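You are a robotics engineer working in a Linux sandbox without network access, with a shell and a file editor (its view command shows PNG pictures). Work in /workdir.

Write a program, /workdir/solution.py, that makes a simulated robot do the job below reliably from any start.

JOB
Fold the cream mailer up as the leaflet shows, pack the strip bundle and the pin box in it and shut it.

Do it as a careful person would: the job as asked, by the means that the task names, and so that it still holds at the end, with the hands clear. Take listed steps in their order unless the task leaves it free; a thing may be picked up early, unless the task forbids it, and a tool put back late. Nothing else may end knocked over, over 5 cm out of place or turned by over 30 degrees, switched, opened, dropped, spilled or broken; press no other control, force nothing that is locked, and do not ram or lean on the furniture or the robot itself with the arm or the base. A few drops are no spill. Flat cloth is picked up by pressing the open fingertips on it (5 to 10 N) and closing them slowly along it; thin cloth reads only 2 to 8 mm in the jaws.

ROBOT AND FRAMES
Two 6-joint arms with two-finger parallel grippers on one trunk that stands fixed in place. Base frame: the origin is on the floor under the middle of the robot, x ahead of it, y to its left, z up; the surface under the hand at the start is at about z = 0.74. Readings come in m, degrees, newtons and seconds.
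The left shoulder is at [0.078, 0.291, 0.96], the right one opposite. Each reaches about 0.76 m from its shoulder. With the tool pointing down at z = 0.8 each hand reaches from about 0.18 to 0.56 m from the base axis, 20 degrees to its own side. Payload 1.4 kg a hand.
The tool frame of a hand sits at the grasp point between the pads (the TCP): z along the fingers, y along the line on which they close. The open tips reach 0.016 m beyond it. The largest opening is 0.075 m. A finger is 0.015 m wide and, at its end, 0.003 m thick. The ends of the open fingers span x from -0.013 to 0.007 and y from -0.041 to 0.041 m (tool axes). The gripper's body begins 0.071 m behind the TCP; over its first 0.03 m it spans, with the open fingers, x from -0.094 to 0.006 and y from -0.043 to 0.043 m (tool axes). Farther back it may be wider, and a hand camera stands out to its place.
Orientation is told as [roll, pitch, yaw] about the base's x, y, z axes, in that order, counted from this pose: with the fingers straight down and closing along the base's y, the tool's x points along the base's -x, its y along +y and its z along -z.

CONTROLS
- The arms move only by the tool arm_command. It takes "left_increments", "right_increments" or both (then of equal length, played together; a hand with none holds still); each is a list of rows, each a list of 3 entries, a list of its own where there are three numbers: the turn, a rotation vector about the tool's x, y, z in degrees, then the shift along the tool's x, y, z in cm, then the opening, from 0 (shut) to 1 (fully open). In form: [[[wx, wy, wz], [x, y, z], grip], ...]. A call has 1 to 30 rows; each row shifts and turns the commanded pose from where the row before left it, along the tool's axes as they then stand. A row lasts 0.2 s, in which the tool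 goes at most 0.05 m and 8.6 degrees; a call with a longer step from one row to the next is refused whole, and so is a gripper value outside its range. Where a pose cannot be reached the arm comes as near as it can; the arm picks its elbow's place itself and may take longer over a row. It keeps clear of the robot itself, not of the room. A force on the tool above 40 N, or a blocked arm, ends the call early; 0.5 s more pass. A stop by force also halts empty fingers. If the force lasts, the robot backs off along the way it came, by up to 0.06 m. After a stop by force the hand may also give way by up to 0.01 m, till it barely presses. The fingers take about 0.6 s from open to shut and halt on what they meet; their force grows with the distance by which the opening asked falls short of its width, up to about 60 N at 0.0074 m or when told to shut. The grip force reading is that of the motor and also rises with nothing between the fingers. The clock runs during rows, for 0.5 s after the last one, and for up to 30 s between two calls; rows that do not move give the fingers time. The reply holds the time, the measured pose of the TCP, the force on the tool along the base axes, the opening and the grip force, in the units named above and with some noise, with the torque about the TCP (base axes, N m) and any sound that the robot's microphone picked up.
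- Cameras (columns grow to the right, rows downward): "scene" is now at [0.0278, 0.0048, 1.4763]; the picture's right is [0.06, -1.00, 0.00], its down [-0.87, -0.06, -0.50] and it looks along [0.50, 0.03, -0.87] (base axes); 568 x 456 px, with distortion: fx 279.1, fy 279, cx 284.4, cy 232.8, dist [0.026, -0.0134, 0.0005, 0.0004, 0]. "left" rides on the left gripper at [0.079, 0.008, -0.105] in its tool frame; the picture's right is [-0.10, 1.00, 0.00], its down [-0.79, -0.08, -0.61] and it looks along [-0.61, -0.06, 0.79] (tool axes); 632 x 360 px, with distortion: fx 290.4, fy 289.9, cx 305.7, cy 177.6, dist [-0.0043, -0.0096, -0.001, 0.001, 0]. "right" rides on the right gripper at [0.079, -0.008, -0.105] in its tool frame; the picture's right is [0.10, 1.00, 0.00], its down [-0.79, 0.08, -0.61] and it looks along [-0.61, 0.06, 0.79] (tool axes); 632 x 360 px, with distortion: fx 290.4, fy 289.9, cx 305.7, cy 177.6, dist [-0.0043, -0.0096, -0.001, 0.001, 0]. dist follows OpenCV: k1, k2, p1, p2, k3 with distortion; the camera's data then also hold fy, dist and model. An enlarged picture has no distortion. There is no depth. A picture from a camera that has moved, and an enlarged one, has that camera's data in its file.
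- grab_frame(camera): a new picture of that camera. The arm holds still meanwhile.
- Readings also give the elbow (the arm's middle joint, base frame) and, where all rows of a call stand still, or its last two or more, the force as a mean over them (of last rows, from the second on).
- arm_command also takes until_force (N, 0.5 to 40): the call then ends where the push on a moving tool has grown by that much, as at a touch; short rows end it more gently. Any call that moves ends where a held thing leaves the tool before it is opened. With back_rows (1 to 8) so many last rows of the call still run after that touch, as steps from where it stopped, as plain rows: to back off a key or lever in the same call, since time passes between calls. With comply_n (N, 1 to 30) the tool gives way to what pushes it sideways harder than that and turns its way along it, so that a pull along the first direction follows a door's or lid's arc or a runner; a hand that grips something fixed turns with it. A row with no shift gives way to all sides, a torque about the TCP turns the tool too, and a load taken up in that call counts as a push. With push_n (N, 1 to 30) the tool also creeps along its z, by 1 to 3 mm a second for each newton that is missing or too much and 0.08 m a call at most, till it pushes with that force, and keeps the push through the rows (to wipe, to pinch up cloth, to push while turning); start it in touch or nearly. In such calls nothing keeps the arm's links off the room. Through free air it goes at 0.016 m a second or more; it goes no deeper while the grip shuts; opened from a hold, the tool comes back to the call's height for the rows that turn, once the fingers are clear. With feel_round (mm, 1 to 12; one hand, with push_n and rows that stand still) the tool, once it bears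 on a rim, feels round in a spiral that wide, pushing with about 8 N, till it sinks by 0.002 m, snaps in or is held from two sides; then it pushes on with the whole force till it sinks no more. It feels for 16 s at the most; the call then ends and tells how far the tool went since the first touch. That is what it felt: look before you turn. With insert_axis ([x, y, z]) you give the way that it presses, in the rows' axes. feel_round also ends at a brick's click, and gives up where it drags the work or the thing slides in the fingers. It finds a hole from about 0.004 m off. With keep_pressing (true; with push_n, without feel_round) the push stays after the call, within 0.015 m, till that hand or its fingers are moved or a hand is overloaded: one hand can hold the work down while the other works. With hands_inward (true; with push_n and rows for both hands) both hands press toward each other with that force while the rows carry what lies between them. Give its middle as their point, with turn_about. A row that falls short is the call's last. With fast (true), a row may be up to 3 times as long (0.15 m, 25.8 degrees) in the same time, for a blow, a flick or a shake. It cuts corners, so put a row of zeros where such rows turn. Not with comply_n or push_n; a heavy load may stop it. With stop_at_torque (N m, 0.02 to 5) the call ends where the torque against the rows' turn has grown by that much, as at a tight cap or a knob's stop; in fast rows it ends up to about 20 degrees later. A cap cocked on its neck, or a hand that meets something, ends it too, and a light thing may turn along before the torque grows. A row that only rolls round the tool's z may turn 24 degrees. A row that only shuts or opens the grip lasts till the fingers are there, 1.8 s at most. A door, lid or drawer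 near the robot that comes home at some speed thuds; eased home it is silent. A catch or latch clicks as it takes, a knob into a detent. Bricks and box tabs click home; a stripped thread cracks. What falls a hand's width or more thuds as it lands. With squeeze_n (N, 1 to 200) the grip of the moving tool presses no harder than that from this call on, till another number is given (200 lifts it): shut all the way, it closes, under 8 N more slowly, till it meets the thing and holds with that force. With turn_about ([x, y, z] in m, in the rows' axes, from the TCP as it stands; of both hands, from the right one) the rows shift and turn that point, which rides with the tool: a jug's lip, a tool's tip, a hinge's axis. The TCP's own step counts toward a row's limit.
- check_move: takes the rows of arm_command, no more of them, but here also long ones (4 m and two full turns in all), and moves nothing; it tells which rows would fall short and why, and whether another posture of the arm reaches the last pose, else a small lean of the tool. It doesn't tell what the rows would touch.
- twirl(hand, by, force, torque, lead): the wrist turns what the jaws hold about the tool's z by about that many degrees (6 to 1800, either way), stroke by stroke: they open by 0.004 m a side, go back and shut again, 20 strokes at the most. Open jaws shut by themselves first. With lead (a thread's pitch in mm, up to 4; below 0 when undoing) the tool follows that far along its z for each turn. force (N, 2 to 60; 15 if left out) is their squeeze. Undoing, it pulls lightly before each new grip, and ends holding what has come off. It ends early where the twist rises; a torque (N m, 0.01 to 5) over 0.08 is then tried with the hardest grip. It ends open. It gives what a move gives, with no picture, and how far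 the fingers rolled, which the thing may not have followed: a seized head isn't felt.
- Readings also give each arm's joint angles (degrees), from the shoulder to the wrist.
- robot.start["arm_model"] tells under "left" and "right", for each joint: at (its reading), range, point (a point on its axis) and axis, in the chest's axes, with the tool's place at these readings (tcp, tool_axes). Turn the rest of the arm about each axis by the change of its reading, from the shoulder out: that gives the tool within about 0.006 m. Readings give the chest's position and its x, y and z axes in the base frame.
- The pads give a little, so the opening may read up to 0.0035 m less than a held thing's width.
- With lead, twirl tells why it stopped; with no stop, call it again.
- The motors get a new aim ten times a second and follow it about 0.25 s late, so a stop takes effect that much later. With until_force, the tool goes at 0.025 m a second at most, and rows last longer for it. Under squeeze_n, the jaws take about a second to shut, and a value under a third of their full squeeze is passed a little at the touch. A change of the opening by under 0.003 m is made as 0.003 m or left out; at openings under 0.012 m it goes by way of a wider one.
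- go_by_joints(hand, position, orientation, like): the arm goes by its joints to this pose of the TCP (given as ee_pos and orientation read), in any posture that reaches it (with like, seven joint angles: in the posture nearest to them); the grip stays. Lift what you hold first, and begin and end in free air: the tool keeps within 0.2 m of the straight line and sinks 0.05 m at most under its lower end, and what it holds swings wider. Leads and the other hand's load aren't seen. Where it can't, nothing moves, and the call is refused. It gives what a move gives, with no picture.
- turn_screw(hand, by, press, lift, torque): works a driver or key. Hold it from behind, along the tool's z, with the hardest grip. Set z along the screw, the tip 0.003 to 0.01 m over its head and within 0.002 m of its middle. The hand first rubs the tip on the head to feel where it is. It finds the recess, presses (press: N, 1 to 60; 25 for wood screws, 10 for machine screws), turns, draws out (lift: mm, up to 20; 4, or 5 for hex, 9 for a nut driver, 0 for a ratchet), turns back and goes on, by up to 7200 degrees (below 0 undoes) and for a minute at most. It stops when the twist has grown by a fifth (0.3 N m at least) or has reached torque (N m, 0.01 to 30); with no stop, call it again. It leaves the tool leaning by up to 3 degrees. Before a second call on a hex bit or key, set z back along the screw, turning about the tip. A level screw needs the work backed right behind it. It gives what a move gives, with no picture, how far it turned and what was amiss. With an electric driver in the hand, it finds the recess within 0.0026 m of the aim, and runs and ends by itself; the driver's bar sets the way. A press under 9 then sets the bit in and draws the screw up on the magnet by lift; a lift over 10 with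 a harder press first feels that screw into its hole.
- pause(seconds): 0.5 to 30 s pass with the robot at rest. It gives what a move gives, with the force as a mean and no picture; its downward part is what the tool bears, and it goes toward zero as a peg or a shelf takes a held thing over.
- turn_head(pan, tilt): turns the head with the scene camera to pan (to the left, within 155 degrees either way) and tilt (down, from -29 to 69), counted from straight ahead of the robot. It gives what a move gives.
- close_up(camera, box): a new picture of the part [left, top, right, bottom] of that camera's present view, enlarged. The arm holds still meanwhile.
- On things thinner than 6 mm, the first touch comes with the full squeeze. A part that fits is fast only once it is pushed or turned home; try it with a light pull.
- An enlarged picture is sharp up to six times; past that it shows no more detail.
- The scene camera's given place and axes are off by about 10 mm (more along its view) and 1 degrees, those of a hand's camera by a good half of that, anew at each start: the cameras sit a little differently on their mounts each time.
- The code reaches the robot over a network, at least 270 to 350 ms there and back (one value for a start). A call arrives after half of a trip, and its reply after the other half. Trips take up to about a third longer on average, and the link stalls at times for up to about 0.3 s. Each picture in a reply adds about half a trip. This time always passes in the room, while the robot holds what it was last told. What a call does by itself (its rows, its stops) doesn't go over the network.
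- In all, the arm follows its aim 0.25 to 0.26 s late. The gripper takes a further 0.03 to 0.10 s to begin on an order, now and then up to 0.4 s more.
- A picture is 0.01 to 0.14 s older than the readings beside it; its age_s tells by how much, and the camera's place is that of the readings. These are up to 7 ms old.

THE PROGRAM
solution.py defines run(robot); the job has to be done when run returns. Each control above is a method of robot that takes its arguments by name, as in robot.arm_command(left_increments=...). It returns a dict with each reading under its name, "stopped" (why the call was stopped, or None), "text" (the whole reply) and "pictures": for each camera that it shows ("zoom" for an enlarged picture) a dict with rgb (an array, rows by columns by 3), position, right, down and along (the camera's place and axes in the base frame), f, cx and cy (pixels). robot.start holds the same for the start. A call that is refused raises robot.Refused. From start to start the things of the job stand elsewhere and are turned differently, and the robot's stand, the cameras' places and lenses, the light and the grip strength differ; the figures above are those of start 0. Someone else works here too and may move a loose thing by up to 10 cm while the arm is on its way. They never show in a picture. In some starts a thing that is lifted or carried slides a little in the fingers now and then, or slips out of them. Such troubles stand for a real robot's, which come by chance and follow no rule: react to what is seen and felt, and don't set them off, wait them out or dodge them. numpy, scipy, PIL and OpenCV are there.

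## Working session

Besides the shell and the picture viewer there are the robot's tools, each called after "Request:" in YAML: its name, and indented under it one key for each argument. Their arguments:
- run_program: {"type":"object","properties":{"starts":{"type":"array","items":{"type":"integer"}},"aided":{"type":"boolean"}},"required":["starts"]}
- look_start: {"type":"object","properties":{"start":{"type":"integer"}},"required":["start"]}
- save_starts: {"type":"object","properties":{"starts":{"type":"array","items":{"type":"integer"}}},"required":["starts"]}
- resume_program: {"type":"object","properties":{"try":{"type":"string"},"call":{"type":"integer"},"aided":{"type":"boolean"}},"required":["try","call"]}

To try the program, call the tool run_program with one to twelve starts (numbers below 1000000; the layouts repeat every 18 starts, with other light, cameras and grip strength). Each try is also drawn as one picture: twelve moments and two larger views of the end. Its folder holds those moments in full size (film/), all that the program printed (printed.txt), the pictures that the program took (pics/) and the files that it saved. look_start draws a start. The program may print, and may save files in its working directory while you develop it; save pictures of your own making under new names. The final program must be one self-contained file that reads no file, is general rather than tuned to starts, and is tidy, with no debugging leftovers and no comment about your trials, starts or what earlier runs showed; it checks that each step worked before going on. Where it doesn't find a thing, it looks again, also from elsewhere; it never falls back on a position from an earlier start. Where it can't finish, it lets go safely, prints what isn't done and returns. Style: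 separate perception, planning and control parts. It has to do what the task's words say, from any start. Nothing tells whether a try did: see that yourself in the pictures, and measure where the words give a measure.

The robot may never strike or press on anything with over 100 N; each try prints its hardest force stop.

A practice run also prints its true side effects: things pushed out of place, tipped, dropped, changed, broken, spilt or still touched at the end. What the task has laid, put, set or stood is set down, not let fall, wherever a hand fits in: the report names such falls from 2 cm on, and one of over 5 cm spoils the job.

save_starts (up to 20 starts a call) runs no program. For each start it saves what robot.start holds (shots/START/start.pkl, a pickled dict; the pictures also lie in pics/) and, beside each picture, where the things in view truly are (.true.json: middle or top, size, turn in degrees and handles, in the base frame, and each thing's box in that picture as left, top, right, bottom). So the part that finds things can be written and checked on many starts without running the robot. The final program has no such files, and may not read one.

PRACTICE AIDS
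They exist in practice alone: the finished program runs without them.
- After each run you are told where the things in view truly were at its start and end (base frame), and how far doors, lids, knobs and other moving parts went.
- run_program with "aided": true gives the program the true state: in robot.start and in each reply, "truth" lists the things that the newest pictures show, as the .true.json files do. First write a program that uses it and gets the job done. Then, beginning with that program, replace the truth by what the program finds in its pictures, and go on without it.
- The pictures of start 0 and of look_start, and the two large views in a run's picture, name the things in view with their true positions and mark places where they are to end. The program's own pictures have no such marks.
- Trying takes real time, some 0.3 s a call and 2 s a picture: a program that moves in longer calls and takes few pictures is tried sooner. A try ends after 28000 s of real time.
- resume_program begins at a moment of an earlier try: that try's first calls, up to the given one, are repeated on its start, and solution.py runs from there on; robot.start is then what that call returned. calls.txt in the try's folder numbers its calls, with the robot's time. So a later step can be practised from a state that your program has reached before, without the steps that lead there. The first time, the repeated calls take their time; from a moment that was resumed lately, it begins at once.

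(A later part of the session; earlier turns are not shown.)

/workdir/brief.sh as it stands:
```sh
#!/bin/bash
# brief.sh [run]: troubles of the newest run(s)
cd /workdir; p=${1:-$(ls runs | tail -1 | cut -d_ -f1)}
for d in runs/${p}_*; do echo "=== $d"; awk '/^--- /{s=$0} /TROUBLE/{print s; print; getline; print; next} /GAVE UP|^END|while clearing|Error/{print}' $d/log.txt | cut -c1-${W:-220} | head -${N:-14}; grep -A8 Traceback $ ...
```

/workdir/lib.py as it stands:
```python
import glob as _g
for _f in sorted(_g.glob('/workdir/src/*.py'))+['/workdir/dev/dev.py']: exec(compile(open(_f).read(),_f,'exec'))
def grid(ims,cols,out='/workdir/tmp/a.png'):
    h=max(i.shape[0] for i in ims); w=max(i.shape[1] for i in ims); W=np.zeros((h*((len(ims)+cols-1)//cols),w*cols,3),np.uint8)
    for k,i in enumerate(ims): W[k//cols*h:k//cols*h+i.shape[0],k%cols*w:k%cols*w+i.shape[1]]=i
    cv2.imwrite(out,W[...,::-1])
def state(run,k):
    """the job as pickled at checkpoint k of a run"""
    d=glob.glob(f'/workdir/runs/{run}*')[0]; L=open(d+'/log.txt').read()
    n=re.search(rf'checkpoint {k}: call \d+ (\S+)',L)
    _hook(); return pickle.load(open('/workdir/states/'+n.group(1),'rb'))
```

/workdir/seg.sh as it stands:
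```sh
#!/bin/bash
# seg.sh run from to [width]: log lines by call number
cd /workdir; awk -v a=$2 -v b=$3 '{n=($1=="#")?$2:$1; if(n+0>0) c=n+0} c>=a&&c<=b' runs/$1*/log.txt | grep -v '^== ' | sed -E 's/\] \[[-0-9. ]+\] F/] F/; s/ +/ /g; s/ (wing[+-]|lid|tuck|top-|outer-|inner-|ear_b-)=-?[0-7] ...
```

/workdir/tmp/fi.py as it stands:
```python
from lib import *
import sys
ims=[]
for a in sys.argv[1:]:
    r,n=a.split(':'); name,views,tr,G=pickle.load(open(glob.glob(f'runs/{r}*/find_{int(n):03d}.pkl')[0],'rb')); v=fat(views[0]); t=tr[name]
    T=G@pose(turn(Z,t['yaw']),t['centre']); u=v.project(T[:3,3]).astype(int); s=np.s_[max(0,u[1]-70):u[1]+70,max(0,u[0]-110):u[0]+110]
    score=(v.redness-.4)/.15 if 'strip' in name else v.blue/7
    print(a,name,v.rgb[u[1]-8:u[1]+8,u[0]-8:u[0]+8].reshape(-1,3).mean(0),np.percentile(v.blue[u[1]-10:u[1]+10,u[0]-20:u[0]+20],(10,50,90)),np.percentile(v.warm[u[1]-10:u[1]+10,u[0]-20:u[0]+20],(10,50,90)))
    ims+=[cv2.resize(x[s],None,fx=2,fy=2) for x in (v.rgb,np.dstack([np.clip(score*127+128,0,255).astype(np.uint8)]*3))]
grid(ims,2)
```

Request:
run_program:
  starts: [38,39,42,43,45,49,50,52,53,59]
  aided: true

```text
start 38: the program ran to its end; ended at 816 s after 314 calls; force stops 0; side effects: none; picture: runs/086_start38/film.png
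truly, at the start (base frame, m): cream mailer middle [0.408, 0.201, 0.741], turned 61.0 degrees; strip bundle middle [0.37, -0.144, 0.756], turned 113.0 degrees; cream mailer inside top [0.404, 0.203, 0.743], turned 61.0 degrees; pin box middle [0.453, -0.108, 0.756], turned 106.0 degrees; cream mailer back wall middle [0.333, 0.244, 0.741], turned to -0.0 degrees (shut 90.0, open 0.0); cream mailer right back ear middle [0.39, 0.343, 0.741], turned to 0.0 degrees (shut 90.0, open 0.0); cream mailer right outer wall middle [0.468, 0.308, 0.741], turned to -0.0 degrees (shut 90.0, open 0.0); cream mailer lid middle [0.259, 0.285, 0.741], turned to -0.0 degrees (shut 90.0, open 0.0); cream mailer front wall middle [0.482, 0.159, 0.741], turned to 0.0 degrees (shut 90.0, open 0.0); cream mailer right wall top middle [0.484, 0.337, 0.741], turned to 0.0 degrees (shut 90.0, open 0.0); cream mailer left back ear middle [0.278, 0.143, 0.741], turned to 0.0 degrees (shut 90.0, open 0.0); cream mailer right lid wing middle [0.31, 0.376, 0.741], turned to 0.0 degrees (shut 90.0, open 0.0); cream mailer right front ear middle [0.538, 0.26, 0.741], turned to -0.0 degrees (shut 90.0, open 0.0); cream mailer left outer wall middle [0.347, 0.094, 0.741], turned to -0.0 degrees (shut 90.0, open 0.0); cream mailer right inner wall middle [0.5, 0.365, 0.741], turned to 0.0 degrees (shut 90.0, open 0.0); cream mailer left lid wing middle [0.208, 0.195, 0.741], turned to 0.0 degrees (shut 90.0, open 0.0)
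truly, at the end (base frame, m): cream mailer middle [0.418, 0.194, 0.741], turned -97.0 degrees; pin box middle [0.409, 0.204, 0.751], turned 82.0 degrees; cream mailer left wall top middle [0.428, 0.284, 0.801], turned to 78.5 degrees (shut 90.0, open 0.0); cream mailer left outer wall middle [0.429, 0.287, 0.771], turned to 89.6 degrees (shut 90.0, open 0.0); cream mailer left inner wall middle [0.428, 0.28, 0.773], turned to 100.6 degrees (shut 90.0, open 0.0); cream mailer left lid wing middle [0.428, 0.276, 0.777], turned to 89.0 degrees (shut 90.0, open 0.0); cream mailer front wall middle [0.361, 0.201, 0.771], turned to 89.1 degrees (shut 90.0, open 0.0); cream mailer tuck flap middle [0.364, 0.201, 0.77], turned to 88.5 degrees (shut 90.0, open 0.0); cream mailer lid middle [0.418, 0.194, 0.798], turned to 91.1 degrees (shut 90.0, open 0.0)
truly, parts that move: cream mailer back wall turns from 90 (shut) to 0 (open) degrees: -0 at the start, -0 to 148.6 on the way, 91.3 at the end; cream mailer right back ear turns from 90 (shut) to 0 (open) degrees: 0 at the start, -13.2 to 154.3 on the way, 89.5 at the end; cream mailer right outer wall turns from 90 (shut) to 0 (open) degrees: -0 at the start, -0 to 90.4 on the way, 89.6 at the end; cream mailer lid turns from 90 (shut) to 0 (open) degrees: -0 at the start, -10.6 to 91.1 on the way, 91.1 at the end; cream mailer front wall turns from 90 (shut) to 0 (open) degrees: 0 at the start, 0 to 97.8 on the way, 89.1 at the end; cream mailer right wall top turns from 90 (shut) to 0 (open) degrees: 0 at the start, 0 to 97.1 on the way, 79.9 at the end; cream mailer left back ear turns from 90 (shut) to 0 (open) degrees: 0 at the start, -29.2 to 157.1 on the way, 89.5 at the end; cream mailer right lid wing turns from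 90 (shut) to 0 (open) degrees: 0 at the start, 0 to 158.6 on the way, 92.4 at the end

start 39: the program ran to its end; ended at 765 s after 287 calls; force stops 0; side effects: none; picture: runs/086_start39/film.png
truly, at the start (base frame, m): cream mailer middle [0.464, 0.073, 0.741], turned 5.0 degrees; strip bundle middle [0.38, -0.204, 0.756], turned 105.0 degrees; cream mailer inside top [0.463, 0.077, 0.743], turned 5.0 degrees; pin box middle [0.467, -0.181, 0.756], turned 98.0 degrees; black order tray middle [0.424, -0.195, 0.745], turned 102.0 degrees; cream mailer left back ear middle [0.341, 0.147, 0.741], turned to 0.0 degrees (shut 90.0, open 0.0); cream mailer left wall top middle [0.308, 0.059, 0.741], turned to 0.0 degrees (shut 90.0, open 0.0); cream mailer left outer wall middle [0.341, 0.062, 0.741], turned to -0.0 degrees (shut 90.0, open 0.0); cream mailer left inner wall middle [0.276, 0.056, 0.741], turned to 0.0 degrees (shut 90.0, open 0.0); cream mailer left lid wing middle [0.345, 0.234, 0.741], turned to 0.0 degrees (shut 90.0, open 0.0); cream mailer left front ear middle [0.357, -0.022, 0.741], turned to -0.0 degrees (shut 90.0, open 0.0); cream mailer back wall middle [0.456, 0.159, 0.741], turned to -0.0 degrees (shut 90.0, open 0.0); cream mailer lid middle [0.448, 0.243, 0.741], turned to -0.0 degrees (shut 90.0, open 0.0); cream mailer front wall middle [0.472, -0.012, 0.741], turned to 0.0 degrees (shut 90.0, open 0.0); cream mailer tuck flap middle [0.44, 0.324, 0.741], turned to -0.0 degrees (shut 90.0, open 0.0); cream mailer right back ear middle [0.57, 0.168, 0.741], turned to 0.0 degrees (shut 90.0, open 0.0)
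truly, at the end (base frame, m): cream mailer middle [0.397, 0.196, 0.741], turned -94.0 degrees; pin box middle [0.389, 0.206, 0.751], turned 85.0 degrees; cream mailer left wall top middle [0.403, 0.286, 0.801], turned to 81.0 degrees (shut 90.0, open 0.0); cream mailer left outer wall middle [0.404, 0.289, 0.771], turned to 89.6 degrees (shut 90.0, open 0.0); cream mailer left inner wall middle [0.403, 0.282, 0.773], turned to 98.2 degrees (shut 90.0, open 0.0); cream mailer left lid wing middle [0.403, 0.277, 0.777], turned to 91.1 degrees (shut 90.0, open 0.0); cream mailer front wall middle [0.34, 0.2, 0.771], turned to 89.1 degrees (shut 90.0, open 0.0); cream mailer tuck flap middle [0.343, 0.2, 0.77], turned to 88.5 degrees (shut 90.0, open 0.0); cream mailer lid middle [0.397, 0.196, 0.798], turned to 91.1 degrees (shut 90.0, open 0.0)
truly, parts that move: cream mailer left back ear turns from 90 (shut) to 0 (open) degrees: 0 at the start, -29 to 160.9 on the way, 89.5 at the end; cream mailer left wall top turns from 90 (shut) to 0 (open) degrees: 0 at the start, 0 to 98.8 on the way, 81 at the end; cream mailer left outer wall turns from 90 (shut) to 0 (open) degrees: -0 at the start, -0 to 90.4 on the way, 89.6 at the end; cream mailer left inner wall turns from 90 (shut) to 0 (open) degrees: 0 at the start, -0.1 to 102 on the way, 98.2 at the end; cream mailer left lid wing turns from 90 (shut) to 0 (open) degrees: 0 at the start, -0.6 to 155.6 on the way, 91.1 at the end; cream mailer left front ear turns from 90 (shut) to 0 (open) degrees: -0 at the start, -0 to 168.4 on the way, 89.5 at the end; cream mailer back wall turns from 90 (shut) to 0 (open) degrees: -0 at the start, -0 to 148.6 on the way, 91.3 at the end; cream mailer lid turns from 90 (shut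) to 0 (open) degrees: -0 at the start, -11.4 to 91.1 on the way, 91.1 at the end

start 42: the program ran to its end; ended at 800 s after 310 calls; force stops 0; side effects: none; picture: runs/086_start42/film.png
truly, at the start (base frame, m): cream mailer middle [0.508, 0.181, 0.741], turned 74.0 degrees; strip bundle middle [0.49, -0.152, 0.756], turned -31.0 degrees; cream mailer inside top [0.504, 0.182, 0.743], turned 74.0 degrees; pin box middle [0.444, -0.229, 0.756], turned -38.0 degrees; cream mailer right lid wing middle [0.373, 0.329, 0.741], turned to 0.0 degrees (shut 90.0, open 0.0); cream mailer right back ear middle [0.459, 0.315, 0.741], turned to 0.0 degrees (shut 90.0, open 0.0); cream mailer tuck flap middle [0.267, 0.252, 0.741], turned to -0.0 degrees (shut 90.0, open 0.0); cream mailer right inner wall middle [0.561, 0.362, 0.741], turned to 0.0 degrees (shut 90.0, open 0.0); cream mailer lid middle [0.345, 0.229, 0.741], turned to -0.0 degrees (shut 90.0, open 0.0); cream mailer right wall top middle [0.552, 0.331, 0.741], turned to 0.0 degrees (shut 90.0, open 0.0); black order tray middle [0.465, -0.189, 0.745], turned -34.0 degrees; cream mailer right outer wall middle [0.543, 0.299, 0.741], turned to -0.0 degrees (shut 90.0, open 0.0); cream mailer back wall middle [0.425, 0.206, 0.741], turned to -0.0 degrees (shut 90.0, open 0.0)
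truly, at the end (base frame, m): cream mailer middle [0.398, 0.184, 0.741], turned -94.0 degrees; pin box middle [0.389, 0.19, 0.751], turned 82.0 degrees; cream mailer left wall top middle [0.405, 0.274, 0.801], turned to 80.1 degrees (shut 90.0, open 0.0); cream mailer left outer wall middle [0.405, 0.277, 0.771], turned to 89.6 degrees (shut 90.0, open 0.0); cream mailer left inner wall middle [0.405, 0.27, 0.773], turned to 99.1 degrees (shut 90.0, open 0.0); cream mailer left lid wing middle [0.405, 0.266, 0.777], turned to 89.8 degrees (shut 90.0, open 0.0); cream mailer front wall middle [0.342, 0.188, 0.771], turned to 89.1 degrees (shut 90.0, open 0.0); cream mailer tuck flap middle [0.345, 0.188, 0.77], turned to 88.5 degrees (shut 90.0, open 0.0); cream mailer lid middle [0.399, 0.184, 0.798], turned to 91.1 degrees (shut 90.0, open 0.0)
truly, parts that move: cream mailer right lid wing turns from 90 (shut) to 0 (open) degrees: 0 at the start, 0 to 150.8 on the way, 89 at the end; cream mailer right back ear turns from 90 (shut) to 0 (open) degrees: 0 at the start, -12.5 to 154.7 on the way, 89.5 at the end; cream mailer tuck flap turns from 90 (shut) to 0 (open) degrees: -0 at the start, -1.1 to 137.9 on the way, 88.5 at the end; cream mailer right inner wall turns from 90 (shut) to 0 (open) degrees: 0 at the start, 0 to 106.7 on the way, 97.6 at the end; cream mailer lid turns from 90 (shut) to 0 (open) degrees: -0 at the start, -7.7 to 91.1 on the way, 91.1 at the end; cream mailer right wall top turns from 90 (shut) to 0 (open) degrees: 0 at the start, 0 to 95.4 on the way, 81.6 at the end; cream mailer right outer wall turns from 90 (shut) to 0 (open) degrees: -0 at the start, -0 to 90.4 on the way, 89.6 at the end; cream mailer back wall turns from 90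 (shut) to 0 (open) degrees: -0 at the start, -0.1 to 148.4 on the way, 91.3 at the end

start 43: the program ran to its end; ended at 847 s after 314 calls; force stops 0; side effects: none; picture: runs/086_start43/film.png
truly, at the start (base frame, m): cream mailer middle [0.429, 0.177, 0.741], turned -87.0 degrees; strip bundle middle [0.494, -0.152, 0.756], turned -79.0 degrees; cream mailer inside top [0.433, 0.177, 0.743], turned -87.0 degrees; pin box middle [0.405, -0.171, 0.756], turned -86.0 degrees; cream mailer left inner wall middle [0.419, 0.364, 0.741], turned to 0.0 degrees (shut 90.0, open 0.0); cream mailer left front ear middle [0.338, 0.286, 0.741], turned to -0.0 degrees (shut 90.0, open 0.0); cream mailer left wall top middle [0.42, 0.332, 0.741], turned to 0.0 degrees (shut 90.0, open 0.0); cream mailer left outer wall middle [0.422, 0.299, 0.741], turned to -0.0 degrees (shut 90.0, open 0.0); cream mailer left back ear middle [0.507, 0.296, 0.741], turned to 0.0 degrees (shut 90.0, open 0.0); cream mailer front wall middle [0.344, 0.172, 0.741], turned to 0.0 degrees (shut 90.0, open 0.0); black order tray middle [0.449, -0.159, 0.745], turned -82.0 degrees
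truly, at the end (base frame, m): cream mailer middle [0.389, 0.204, 0.741], turned -97.0 degrees; pin box middle [0.375, 0.203, 0.751], turned -98.0 degrees; cream mailer left wall top middle [0.4, 0.293, 0.801], turned to 80.6 degrees (shut 90.0, open 0.0); cream mailer left outer wall middle [0.4, 0.296, 0.771], turned to 89.6 degrees (shut 90.0, open 0.0); cream mailer left inner wall middle [0.4, 0.289, 0.773], turned to 98.6 degrees (shut 90.0, open 0.0); cream mailer left lid wing middle [0.399, 0.284, 0.777], turned to 92.0 degrees (shut 90.0, open 0.0); cream mailer front wall middle [0.333, 0.21, 0.771], turned to 89.1 degrees (shut 90.0, open 0.0); cream mailer tuck flap middle [0.336, 0.21, 0.77], turned to 88.5 degrees (shut 90.0, open 0.0); cream mailer lid middle [0.389, 0.204, 0.798], turned to 91.1 degrees (shut 90.0, open 0.0)
truly, parts that move: cream mailer left inner wall turns from 90 (shut) to 0 (open) degrees: 0 at the start, 0 to 105.7 on the way, 98.6 at the end; cream mailer left front ear turns from 90 (shut) to 0 (open) degrees: -0 at the start, -0 to 162.7 on the way, 89.5 at the end; cream mailer left wall top turns from 90 (shut) to 0 (open) degrees: 0 at the start, -0.2 to 98.9 on the way, 80.6 at the end; cream mailer left outer wall turns from 90 (shut) to 0 (open) degrees: -0 at the start, -0.1 to 90.5 on the way, 89.6 at the end; cream mailer left back ear turns from 90 (shut) to 0 (open) degrees: 0 at the start, -30.2 to 162.9 on the way, 89.5 at the end; cream mailer front wall turns from 90 (shut) to 0 (open) degrees: 0 at the start, 0 to 100.8 on the way, 89.1 at the end; cream mailer back wall turns from 90 (shut) to 0 (open) degrees: -0 at the start, -0.2 to 148.9 on the way, 91.3 at the end; cream mailer right front ear turns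 from 90 (shut) to 0 (open) degrees: -0 at the start, -0 to 163.2 on the way, 89.5 at the end

start 45: the program ran to its end; ended at 764 s after 327 calls; force stops 0; side effects: none; picture: runs/086_start45/film.png
truly, at the start (base frame, m): cream mailer middle [0.446, 0.044, 0.741], turned -14.0 degrees; strip bundle middle [0.518, -0.251, 0.756], turned -41.0 degrees; cream mailer inside top [0.447, 0.048, 0.743], turned -14.0 degrees; pin box middle [0.459, -0.319, 0.756], turned -48.0 degrees; cream mailer left lid wing middle [0.387, 0.235, 0.741], turned to 0.0 degrees (shut 90.0, open 0.0); cream mailer tuck flap middle [0.507, 0.288, 0.741], turned to -0.0 degrees (shut 90.0, open 0.0); cream mailer left back ear middle [0.355, 0.154, 0.741], turned to 0.0 degrees (shut 90.0, open 0.0); cream mailer lid middle [0.487, 0.209, 0.741], turned to -0.0 degrees (shut 90.0, open 0.0); cream mailer left inner wall middle [0.263, 0.09, 0.741], turned to 0.0 degrees (shut 90.0, open 0.0); cream mailer left wall top middle [0.295, 0.082, 0.741], turned to 0.0 degrees (shut 90.0, open 0.0); cream mailer back wall middle [0.467, 0.128, 0.741], turned to -0.0 degrees (shut 90.0, open 0.0); cream mailer left outer wall middle [0.327, 0.074, 0.741], turned to -0.0 degrees (shut 90.0, open 0.0); black order tray middle [0.487, -0.283, 0.745], turned -44.0 degrees; cream mailer right lid wing middle [0.588, 0.185, 0.741], turned to 0.0 degrees (shut 90.0, open 0.0)
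truly, at the end (base frame, m): cream mailer middle [0.393, 0.148, 0.741], turned -99.0 degrees; strip bundle middle [0.424, 0.135, 0.751], turned 81.0 degrees; cream mailer inside top [0.397, 0.147, 0.743], turned -99.0 degrees; pin box middle [0.378, 0.145, 0.751], turned 81.0 degrees; cream mailer left front ear middle [0.376, 0.242, 0.77], turned to 89.5 degrees (shut 90.0, open 0.0); cream mailer left wall top middle [0.407, 0.237, 0.801], turned to 79.7 degrees (shut 90.0, open 0.0); cream mailer left lid wing middle [0.467, 0.241, 0.856], turned to 0.1 degrees (shut 90.0, open 0.0); cream mailer left outer wall middle [0.407, 0.24, 0.771], turned to 89.6 degrees (shut 90.0, open 0.0); cream mailer left inner wall middle [0.406, 0.233, 0.773], turned to 99.5 degrees (shut 90.0, open 0.0); cream mailer left back ear middle [0.438, 0.232, 0.77], turned to 89.5 degrees (shut 90.0, open 0.0); cream mailer front wall middle [0.337, 0.157, 0.771], turned to 89.9 degrees (shut 90.0, open 0.0); cream mailer tuck flap middle [0.452, 0.138, 0.936], turned to 0.2 degrees (shut 90.0, open 0.0)
truly, parts that move: cream mailer left lid wing turns from 90 (shut) to 0 (open) degrees: 0 at the start, 0 to 0.3 on the way, 0.1 at the end; cream mailer tuck flap turns from 90 (shut) to 0 (open) degrees: -0 at the start, -0 to 1.1 on the way, 0.2 at the end; cream mailer left back ear turns from 90 (shut) to 0 (open) degrees: 0 at the start, -29.2 to 161.1 on the way, 89.5 at the end; cream mailer lid turns from 90 (shut) to 0 (open) degrees: -0 at the start, -1.6 to 14.8 on the way, -0.4 at the end; cream mailer left inner wall turns from 90 (shut) to 0 (open) degrees: 0 at the start, -0.1 to 109.5 on the way, 99.5 at the end; cream mailer left wall top turns from 90 (shut) to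 0 (open) degrees: 0 at the start, 0 to 98.8 on the way, 79.7 at the end; cream mailer back wall turns from 90 (shut) to 0 (open) degrees: -0 at the start, -0.1 to 148.6 on the way, 89.2 at the end; cream mailer left outer wall turns from 90 (shut) to 0 (open) degrees: -0 at the start, -0 to 90.5 on the way, 89.6 at the end

start 49: the program ran to its end; ended at 778 s after 292 calls; force stops 0; side effects: none; picture: runs/086_start49/film.png
truly, at the start (base frame, m): cream mailer middle [0.359, 0.182, 0.741], turned -30.0 degrees; strip bundle middle [0.409, -0.133, 0.756], turned -95.0 degrees; cream mailer inside top [0.361, 0.185, 0.743], turned -30.0 degrees; pin box middle [0.319, -0.125, 0.756], turned -102.0 degrees; cream mailer front wall middle [0.316, 0.108, 0.741], turned to 0.0 degrees (shut 90.0, open 0.0); cream mailer left front ear middle [0.217, 0.167, 0.741], turned to -0.0 degrees (shut 90.0, open 0.0); cream mailer left outer wall middle [0.253, 0.244, 0.741], turned to -0.0 degrees (shut 90.0, open 0.0); cream mailer left wall top middle [0.225, 0.261, 0.741], turned to -0.0 degrees (shut 90.0, open 0.0); cream mailer back wall middle [0.403, 0.256, 0.741], turned to -0.0 degrees (shut 90.0, open 0.0); cream mailer left inner wall middle [0.197, 0.277, 0.741], turned to 0.0 degrees (shut 90.0, open 0.0); cream mailer left back ear middle [0.303, 0.313, 0.741], turned to 0.0 degrees (shut 90.0, open 0.0); cream mailer right front ear middle [0.416, 0.051, 0.741], turned to -0.0 degrees (shut 90.0, open 0.0); cream mailer right outer wall middle [0.465, 0.12, 0.741], turned to -0.0 degrees (shut 90.0, open 0.0); cream mailer right wall top middle [0.494, 0.103, 0.741], turned to 0.0 degrees (shut 90.0, open 0.0); cream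 mailer right back ear middle [0.501, 0.197, 0.741], turned to 0.0 degrees (shut 90.0, open 0.0); cream mailer lid middle [0.445, 0.329, 0.741], turned to -0.0 degrees (shut 90.0, open 0.0)
truly, at the end (base frame, m): cream mailer middle [0.397, 0.18, 0.741], turned -93.0 degrees; pin box middle [0.385, 0.188, 0.751], turned -93.0 degrees; cream mailer left wall top middle [0.402, 0.27, 0.801], turned to 81.2 degrees (shut 90.0, open 0.0); cream mailer left outer wall middle [0.402, 0.273, 0.771], turned to 89.6 degrees (shut 90.0, open 0.0); cream mailer left inner wall middle [0.401, 0.266, 0.773], turned to 98.0 degrees (shut 90.0, open 0.0); cream mailer left lid wing middle [0.402, 0.262, 0.777], turned to 90.0 degrees (shut 90.0, open 0.0); cream mailer front wall middle [0.34, 0.182, 0.771], turned to 89.1 degrees (shut 90.0, open 0.0); cream mailer tuck flap middle [0.343, 0.182, 0.77], turned to 88.5 degrees (shut 90.0, open 0.0); cream mailer lid middle [0.397, 0.18, 0.798], turned to 91.1 degrees (shut 90.0, open 0.0)
truly, parts that move: cream mailer front wall turns from 90 (shut) to 0 (open) degrees: 0 at the start, 0 to 99.9 on the way, 89.1 at the end; cream mailer left front ear turns from 90 (shut) to 0 (open) degrees: -0 at the start, -0 to 168.7 on the way, 89.5 at the end; cream mailer left outer wall turns from 90 (shut) to 0 (open) degrees: -0 at the start, -0 to 90.4 on the way, 89.6 at the end; cream mailer left wall top turns from 90 (shut) to 0 (open) degrees: -0 at the start, -0 to 98.5 on the way, 81.2 at the end; cream mailer back wall turns from 90 (shut) to 0 (open) degrees: -0 at the start, -0 to 148.9 on the way, 91.3 at the end; cream mailer left inner wall turns from 90 (shut) to 0 (open) degrees: 0 at the start, -0.1 to 100.5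 on the way, 98 at the end; cream mailer left back ear turns from 90 (shut) to 0 (open) degrees: 0 at the start, -30.1 to 167.1 on the way, 89.5 at the end; cream mailer right front ear turns from 90 (shut) to 0 (open) degrees: -0 at the start, -0 to 160.3 on the way, 89.5 at the end

start 50: the program ran to its end; ended at 792 s after 293 calls; force stops 0; side effects: none; picture: runs/086_start50/film.png
truly, at the start (base frame, m): cream mailer middle [0.474, 0.284, 0.741], turned 10.0 degrees; strip bundle middle [0.447, -0.03, 0.756], turned 90.0 degrees; cream mailer inside top [0.473, 0.288, 0.743], turned 10.0 degrees; pin box middle [0.537, -0.029, 0.756], turned 83.0 degrees; cream mailer left inner wall middle [0.288, 0.252, 0.741], turned to 0.0 degrees (shut 90.0, open 0.0); cream mailer left wall top middle [0.32, 0.257, 0.741], turned to 0.0 degrees (shut 90.0, open 0.0); cream mailer left outer wall middle [0.352, 0.263, 0.741], turned to -0.0 degrees (shut 90.0, open 0.0); cream mailer left back ear middle [0.346, 0.348, 0.741], turned to 0.0 degrees (shut 90.0, open 0.0); cream mailer left front ear middle [0.375, 0.181, 0.741], turned to -0.0 degrees (shut 90.0, open 0.0); cream mailer left lid wing middle [0.342, 0.435, 0.741], turned to 0.0 degrees (shut 90.0, open 0.0); cream mailer back wall middle [0.459, 0.369, 0.741], turned to -0.0 degrees (shut 90.0, open 0.0); cream mailer front wall middle [0.488, 0.199, 0.741], turned to 0.0 degrees (shut 90.0, open 0.0); cream mailer lid middle [0.445, 0.452, 0.741], turned to -0.0 degrees (shut 90.0, open 0.0); cream mailer tuck flap middle [0.431, 0.531, 0.741], turned to -0.0 degrees (shut 90.0, open 0.0); cream mailer right back ear middle [0.572, 0.387, 0.741], turned to 0.0 degrees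 (shut 90.0, open 0.0); cream mailer right outer wall middle [0.595, 0.305, 0.741], turned to -0.0 degrees (shut 90.0, open 0.0)
truly, at the end (base frame, m): cream mailer middle [0.39, 0.178, 0.741], turned -96.0 degrees; pin box middle [0.381, 0.187, 0.751], turned 83.0 degrees; cream mailer left wall top middle [0.4, 0.268, 0.801], turned to 80.0 degrees (shut 90.0, open 0.0); cream mailer left outer wall middle [0.4, 0.271, 0.771], turned to 89.6 degrees (shut 90.0, open 0.0); cream mailer left inner wall middle [0.4, 0.264, 0.773], turned to 99.2 degrees (shut 90.0, open 0.0); cream mailer left lid wing middle [0.399, 0.258, 0.777], turned to 92.7 degrees (shut 90.0, open 0.0); cream mailer front wall middle [0.334, 0.184, 0.771], turned to 89.1 degrees (shut 90.0, open 0.0); cream mailer tuck flap middle [0.337, 0.184, 0.77], turned to 88.4 degrees (shut 90.0, open 0.0); cream mailer lid middle [0.391, 0.178, 0.798], turned to 91.1 degrees (shut 90.0, open 0.0)
truly, parts that move: cream mailer left inner wall turns from 90 (shut) to 0 (open) degrees: 0 at the start, 0 to 106.3 on the way, 99.2 at the end; cream mailer left wall top turns from 90 (shut) to 0 (open) degrees: 0 at the start, 0 to 97.9 on the way, 80 at the end; cream mailer left outer wall turns from 90 (shut) to 0 (open) degrees: -0 at the start, -0 to 90.4 on the way, 89.6 at the end; cream mailer left back ear turns from 90 (shut) to 0 (open) degrees: 0 at the start, -29.6 to 158.5 on the way, 89.5 at the end; cream mailer left front ear turns from 90 (shut) to 0 (open) degrees: -0 at the start, -0 to 168.4 on the way, 89.5 at the end; cream mailer left lid wing turns from 90 (shut) to 0 (open) degrees: 0 at the start, -0.3 to 157.9 on the way, 92.7 at the end; cream mailer back wall turns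 from 90 (shut) to 0 (open) degrees: -0 at the start, -0.1 to 148.7 on the way, 91.3 at the end; cream mailer front wall turns from 90 (shut) to 0 (open) degrees: 0 at the start, 0 to 100.7 on the way, 89.1 at the end

start 52: the program ran to its end; ended at 932 s after 422 calls; force stops 0; side effects: none; picture: runs/086_start52/film.png
truly, at the start (base frame, m): cream mailer middle [0.365, 0.235, 0.741], turned -33.0 degrees; strip bundle middle [0.405, -0.117, 0.756], turned -153.0 degrees; cream mailer inside top [0.367, 0.239, 0.743], turned -33.0 degrees; pin box middle [0.364, -0.036, 0.756], turned -160.0 degrees; cream mailer left outer wall middle [0.262, 0.303, 0.741], turned to -0.0 degrees (shut 90.0, open 0.0); cream mailer front wall middle [0.318, 0.164, 0.741], turned to 0.0 degrees (shut 90.0, open 0.0); cream mailer left front ear middle [0.222, 0.228, 0.741], turned to -0.0 degrees (shut 90.0, open 0.0); cream mailer left wall top middle [0.235, 0.321, 0.741], turned to 0.0 degrees (shut 90.0, open 0.0); cream mailer back wall middle [0.412, 0.307, 0.741], turned to -0.0 degrees (shut 90.0, open 0.0); cream mailer left back ear middle [0.316, 0.369, 0.741], turned to 0.0 degrees (shut 90.0, open 0.0); cream mailer left inner wall middle [0.208, 0.339, 0.741], turned to 0.0 degrees (shut 90.0, open 0.0); cream mailer right outer wall middle [0.468, 0.168, 0.741], turned to -0.0 degrees (shut 90.0, open 0.0); cream mailer right front ear middle [0.414, 0.102, 0.741], turned to -0.0 degrees (shut 90.0, open 0.0); cream mailer left lid wing middle [0.373, 0.435, 0.741], turned to 0.0 degrees (shut 90.0, open 0.0); cream mailer lid middle [0.459, 0.378, 0.741], turned to -0.0 degrees (shut 90.0, open 0.0); cream mailer right back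 ear middle [0.507, 0.243, 0.741], turned to 0.0 degrees (shut 90.0, open 0.0)
truly, at the end (base frame, m): cream mailer middle [0.403, 0.179, 0.741], turned -96.0 degrees; pin box middle [0.393, 0.193, 0.751], turned -97.0 degrees; cream mailer left wall top middle [0.411, 0.269, 0.801], turned to 79.7 degrees (shut 90.0, open 0.0); cream mailer left outer wall middle [0.412, 0.272, 0.771], turned to 89.6 degrees (shut 90.0, open 0.0); cream mailer left inner wall middle [0.411, 0.265, 0.773], turned to 99.5 degrees (shut 90.0, open 0.0); cream mailer left lid wing middle [0.411, 0.26, 0.777], turned to 91.7 degrees (shut 90.0, open 0.0); cream mailer front wall middle [0.346, 0.185, 0.771], turned to 89.1 degrees (shut 90.0, open 0.0); cream mailer tuck flap middle [0.349, 0.185, 0.77], turned to 88.4 degrees (shut 90.0, open 0.0); cream mailer lid middle [0.403, 0.179, 0.798], turned to 91.1 degrees (shut 90.0, open 0.0)
truly, parts that move: cream mailer left outer wall turns from 90 (shut) to 0 (open) degrees: -0 at the start, -0.1 to 90.4 on the way, 89.6 at the end; cream mailer front wall turns from 90 (shut) to 0 (open) degrees: 0 at the start, 0 to 100.6 on the way, 89.1 at the end; cream mailer left front ear turns from 90 (shut) to 0 (open) degrees: -0 at the start, -0 to 166.4 on the way, 89.5 at the end; cream mailer left wall top turns from 90 (shut) to 0 (open) degrees: 0 at the start, 0 to 98.1 on the way, 79.7 at the end; cream mailer back wall turns from 90 (shut) to 0 (open) degrees: -0 at the start, -0.1 to 148.7 on the way, 91.3 at the end; cream mailer left back ear turns from 90 (shut) to 0 (open) degrees: 0 at the start, -29.5 to 159.4 on the way, 89.5 at the end; cream mailer left inner wall turns from 90 (shut) to 0 (open) degrees: 0 at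 the start, 0 to 110.4 on the way, 99.5 at the end; cream mailer right outer wall turns from 90 (shut) to 0 (open) degrees: -0 at the start, -0 to 90.4 on the way, 89.6 at the end

start 53: the program ran to its end; ended at 782 s after 295 calls; force stops 0; side effects: none; picture: runs/086_start53/film.png
truly, at the start (base frame, m): cream mailer middle [0.431, 0.253, 0.741], turned 24.0 degrees; strip bundle middle [0.418, -0.074, 0.756], turned -153.0 degrees; cream mailer inside top [0.43, 0.257, 0.743], turned 24.0 degrees; pin box middle [0.376, 0.006, 0.756], turned -160.0 degrees; cream mailer left back ear middle [0.292, 0.283, 0.741], turned to 0.0 degrees (shut 90.0, open 0.0); cream mailer back wall middle [0.396, 0.332, 0.741], turned to -0.0 degrees (shut 90.0, open 0.0); cream mailer left lid wing middle [0.267, 0.367, 0.741], turned to 0.0 degrees (shut 90.0, open 0.0); cream mailer lid middle [0.362, 0.408, 0.741], turned to -0.0 degrees (shut 90.0, open 0.0); cream mailer left outer wall middle [0.319, 0.202, 0.741], turned to -0.0 degrees (shut 90.0, open 0.0); cream mailer left wall top middle [0.289, 0.189, 0.741], turned to 0.0 degrees (shut 90.0, open 0.0); cream mailer left inner wall middle [0.26, 0.176, 0.741], turned to 0.0 degrees (shut 90.0, open 0.0); cream mailer tuck flap middle [0.328, 0.482, 0.741], turned to -0.0 degrees (shut 90.0, open 0.0); cream mailer right back ear middle [0.501, 0.377, 0.741], turned to 0.0 degrees (shut 90.0, open 0.0); cream mailer right lid wing middle [0.456, 0.452, 0.741], turned to 0.0 degrees (shut 90.0, open 0.0); cream mailer left front ear middle [0.361, 0.129, 0.741], turned to -0.0 degrees (shut 90.0, open 0.0); cream mailer front wall middle [0.467, 0.175, 0.741], turned to 0.0 degrees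 (shut 90.0, open 0.0)
truly, at the end (base frame, m): cream mailer middle [0.413, 0.206, 0.741], turned -97.0 degrees; pin box middle [0.404, 0.216, 0.751], turned -97.0 degrees; cream mailer left wall top middle [0.423, 0.296, 0.801], turned to 80.2 degrees (shut 90.0, open 0.0); cream mailer left outer wall middle [0.424, 0.299, 0.771], turned to 89.6 degrees (shut 90.0, open 0.0); cream mailer left inner wall middle [0.423, 0.292, 0.773], turned to 99.0 degrees (shut 90.0, open 0.0); cream mailer left lid wing middle [0.423, 0.287, 0.777], turned to 92.0 degrees (shut 90.0, open 0.0); cream mailer front wall middle [0.356, 0.213, 0.771], turned to 89.1 degrees (shut 90.0, open 0.0); cream mailer tuck flap middle [0.359, 0.213, 0.77], turned to 88.5 degrees (shut 90.0, open 0.0); cream mailer lid middle [0.413, 0.206, 0.798], turned to 91.1 degrees (shut 90.0, open 0.0)
truly, parts that move: cream mailer left back ear turns from 90 (shut) to 0 (open) degrees: 0 at the start, -28.6 to 154 on the way, 89.5 at the end; cream mailer back wall turns from 90 (shut) to 0 (open) degrees: -0 at the start, -0.1 to 148.5 on the way, 91.3 at the end; cream mailer left lid wing turns from 90 (shut) to 0 (open) degrees: 0 at the start, -0.1 to 156.7 on the way, 92 at the end; cream mailer lid turns from 90 (shut) to 0 (open) degrees: -0 at the start, -11.1 to 91.1 on the way, 91.1 at the end; cream mailer left outer wall turns from 90 (shut) to 0 (open) degrees: -0 at the start, -0 to 90.4 on the way, 89.6 at the end; cream mailer left wall top turns from 90 (shut) to 0 (open) degrees: 0 at the start, 0 to 99 on the way, 80.2 at the end; cream mailer left inner wall turns from 90 (shut) to 0 (open) degrees: 0 at the start, 0 to 110.1 on the way, 99 at the end; cream mailer tuck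 flap turns from 90 (shut) to 0 (open) degrees: -0 at the start, -0.6 to 131.3 on the way, 88.5 at the end

start 59: the program ran to its end; ended at 723 s after 275 calls; force stops 0; side effects: none; picture: runs/086_start59/film.png
truly, at the start (base frame, m): cream mailer middle [0.453, 0.244, 0.741], turned -5.0 degrees; strip bundle middle [0.363, -0.114, 0.756], turned 153.0 degrees; cream mailer inside top [0.454, 0.248, 0.743], turned -5.0 degrees; pin box middle [0.403, -0.033, 0.756], turned 146.0 degrees; cream mailer left wall top middle [0.298, 0.256, 0.741], turned to 0.0 degrees (shut 90.0, open 0.0); cream mailer left outer wall middle [0.331, 0.254, 0.741], turned to -0.0 degrees (shut 90.0, open 0.0); cream mailer left inner wall middle [0.266, 0.259, 0.741], turned to 0.0 degrees (shut 90.0, open 0.0); cream mailer left front ear middle [0.332, 0.168, 0.741], turned to -0.0 degrees (shut 90.0, open 0.0); cream mailer left back ear middle [0.346, 0.337, 0.741], turned to 0.0 degrees (shut 90.0, open 0.0); cream mailer front wall middle [0.446, 0.158, 0.741], turned to 0.0 degrees (shut 90.0, open 0.0); cream mailer back wall middle [0.46, 0.33, 0.741], turned to -0.0 degrees (shut 90.0, open 0.0); cream mailer left lid wing middle [0.364, 0.423, 0.741], turned to 0.0 degrees (shut 90.0, open 0.0); cream mailer lid middle [0.467, 0.414, 0.741], turned to -0.0 degrees (shut 90.0, open 0.0); cream mailer right outer wall middle [0.576, 0.234, 0.741], turned to -0.0 degrees (shut 90.0, open 0.0); cream mailer right front ear middle [0.561, 0.15, 0.741], turned to -0.0 degrees (shut 90.0, open 0.0); cream mailer right back ear middle [0.575, 0.319, 0.741], turned to 0.0 degrees (shut 90.0, open 0.0)
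truly, at the end (base frame, m): cream mailer middle [0.394, 0.183, 0.741], turned -95.0 degrees; pin box middle [0.387, 0.193, 0.751], turned -97.0 degrees; cream mailer left wall top middle [0.403, 0.273, 0.801], turned to 79.5 degrees (shut 90.0, open 0.0); cream mailer left outer wall middle [0.403, 0.276, 0.771], turned to 89.6 degrees (shut 90.0, open 0.0); cream mailer left inner wall middle [0.403, 0.269, 0.773], turned to 99.7 degrees (shut 90.0, open 0.0); cream mailer left lid wing middle [0.403, 0.264, 0.777], turned to 91.1 degrees (shut 90.0, open 0.0); cream mailer front wall middle [0.338, 0.188, 0.771], turned to 89.1 degrees (shut 90.0, open 0.0); cream mailer tuck flap middle [0.341, 0.188, 0.77], turned to 88.5 degrees (shut 90.0, open 0.0); cream mailer lid middle [0.395, 0.183, 0.798], turned to 91.1 degrees (shut 90.0, open 0.0)
truly, parts that move: cream mailer left wall top turns from 90 (shut) to 0 (open) degrees: 0 at the start, 0 to 98.6 on the way, 79.5 at the end; cream mailer left outer wall turns from 90 (shut) to 0 (open) degrees: -0 at the start, -0 to 90.4 on the way, 89.6 at the end; cream mailer left inner wall turns from 90 (shut) to 0 (open) degrees: 0 at the start, 0 to 110 on the way, 99.7 at the end; cream mailer left front ear turns from 90 (shut) to 0 (open) degrees: -0 at the start, -0.1 to 168 on the way, 89.5 at the end; cream mailer left back ear turns from 90 (shut) to 0 (open) degrees: 0 at the start, -30.4 to 157.8 on the way, 89.5 at the end; cream mailer front wall turns from 90 (shut) to 0 (open) degrees: 0 at the start, 0 to 101.1 on the way, 89.1 at the end; cream mailer back wall turns from 90 (shut) to 0 (open) degrees: -0 at the start, -0 to 149 on the way, 91.3 at the end; cream mailer left lid wing turns from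 90 (shut) to 0 (open) degrees: 0 at the start, -0.2 to 155.4 on the way, 91.1 at the end
```

```bash
cd /workdir; N=7 W=190 ./brief.sh
```

```text
=== runs/086_start38
END front=89 lid=91 tuck=88 ear_f-=90 ear_b-=90 outer-=90 top-=78 inner-=101 wing-=89 | [0.418, 0.194, 0.741] -97.0 t0 815.8
=== runs/086_start39
END front=89 lid=91 tuck=88 ear_f-=90 ear_b-=90 outer-=90 top-=81 inner-=98 wing-=91 | [0.397, 0.196, 0.741] -94.0 t0 764.6
=== runs/086_start42
END front=89 lid=91 tuck=88 ear_f-=90 ear_b-=90 outer-=90 top-=80 inner-=99 wing-=90 | [0.398, 0.184, 0.741] -94.0 t0 799.6
=== runs/086_start43
END front=89 lid=91 tuck=88 ear_f-=90 ear_b-=90 outer-=90 top-=81 inner-=99 wing-=92 | [0.389, 0.204, 0.741] -97.0 t0 847.2
=== runs/086_start45
--- 11 pack the pin box  t=572
TROUBLE the pin box is not to be seen ['attempt:2014', 'pack:1928', 'locate:1864']
      | [0.393, 0.148, 0.741] -99.0 t0 [0.0296, 0.0749]
--- 11 pack the pin box  t=572
TROUBLE the pin box is not to be seen ['attempt:2014', 'pack:1911', 'locate:1864']
      | [0.393, 0.148, 0.741] -99.0 t0 [0.0546, 0.0749]
--- 11 pack the pin box  t=572
=== runs/086_start49
END front=89 lid=91 tuck=88 ear_f-=90 ear_b-=90 outer-=90 top-=81 inner-=98 wing-=90 | [0.397, 0.18, 0.741] -93.0 t0 777.4
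=== runs/086_start50
END front=89 lid=91 tuck=88 ear_f-=90 ear_b-=90 outer-=90 top-=80 inner-=99 wing-=93 | [0.39, 0.178, 0.741] -96.0 t0 791.3
=== runs/086_start52
--- 2 slide the blank within reach  t=43
TROUBLE the blank does not slide ['attempt:2014', 'lay_blank:1678']
     top-=1 | [0.39, 0.202, 0.742] -21.0 t0 [0.072, 0.075]
--- 10 pack the strip bundle  t=668
TROUBLE the right hand does not hold the strip bundle ['attempt:2014', 'pack:1914', 'pick_up:1896', 'gripped:1585']
     lid=1 wing+=1 | [0.394, 0.161, 0.741] -97.0 t0 [0.0302, 0.0013]
END front=89 lid=91 tuck=88 ear_f-=90 ear_b-=90 outer-=90 top-=80 inner-=100 wing-=92 | [0.403, 0.179, 0.741] -96.0 t0 931.8
=== runs/086_start53
END front=89 lid=91 tuck=88 ear_f-=90 ear_b-=90 outer-=90 top-=80 inner-=99 wing-=92 | [0.413, 0.206, 0.741] -97.0 t0 782.1
=== runs/086_start59
END front=89 lid=91 tuck=88 ear_f-=90 ear_b-=90 outer-=90 top-=80 inner-=100 wing-=91 | [0.394, 0.183, 0.741] -95.0 t0 723.3
```

```bash
cd /workdir && rm -rf src_v13 && cp -r src src_v13; ./seg.sh 086_start45 222 262 170 | tail -22; python3 tmp/fi.py $(ls runs/086_start45/find_* | sed -n '6,8p' | sed 's/.*find_/086_start45:/; s/.pkl//')
```

```text
223 look - 338/385 moved 2 err [0.4 3.4 0.1] | 
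224 find strip bundle 1 (array([ 0.42, 0.14, -93.95]), (6, 0, -2, 4))
--- 11 pack the pin box t=572
226 find pin box 1 (array([ 0.46, -0.31, 134. ]), (1, 4, 0, 1))
228 find pin box 1 (array([ 0.47, -0.32, 133. ]), (5, -7, 0, 0))
233 look - 326/377 moved 1 err [0.4 3.3 0.5] | 
234 r pack miss [ 1.4 2.7 12.9] F [-0.8 0.3 8.1] w 0.0447 g 14.5 | [0.391, 0.147, 0.741] -99.0 t0
238 look - 324/381 moved 4 err [ 0. 1.9 -0.4] | 
240 find pin box 2 False
244 find pin box 3 False
248 find pin box 3 False
pack the pin box: the pin box is not to be seen
TROUBLE the pin box is not to be seen ['attempt:2014', 'pack:1928', 'locate:1864']
 | [0.393, 0.148, 0.741] -99.0 t0 [0.0296, 0.0749]
253 look - 324/380 moved 1 err [0. 2.2 0.2] | 
255 find pin box 2 False
259 find pin box 3 False
086_start45:240 pin box [110.89 114.87 119.16] [-10.27  -0.84   6.32] [-0.22 -0.11 -0.04]
086_start45:244 pin box [91.4  92.78 83.39] [-41.37  -4.86  15.16] [-0.36 -0.1   0.2 ]
086_start45:248 pin box [95.65 87.96 63.22] [-36.38 -35.5  -34.39] [0.17 0.19 0.19]
```

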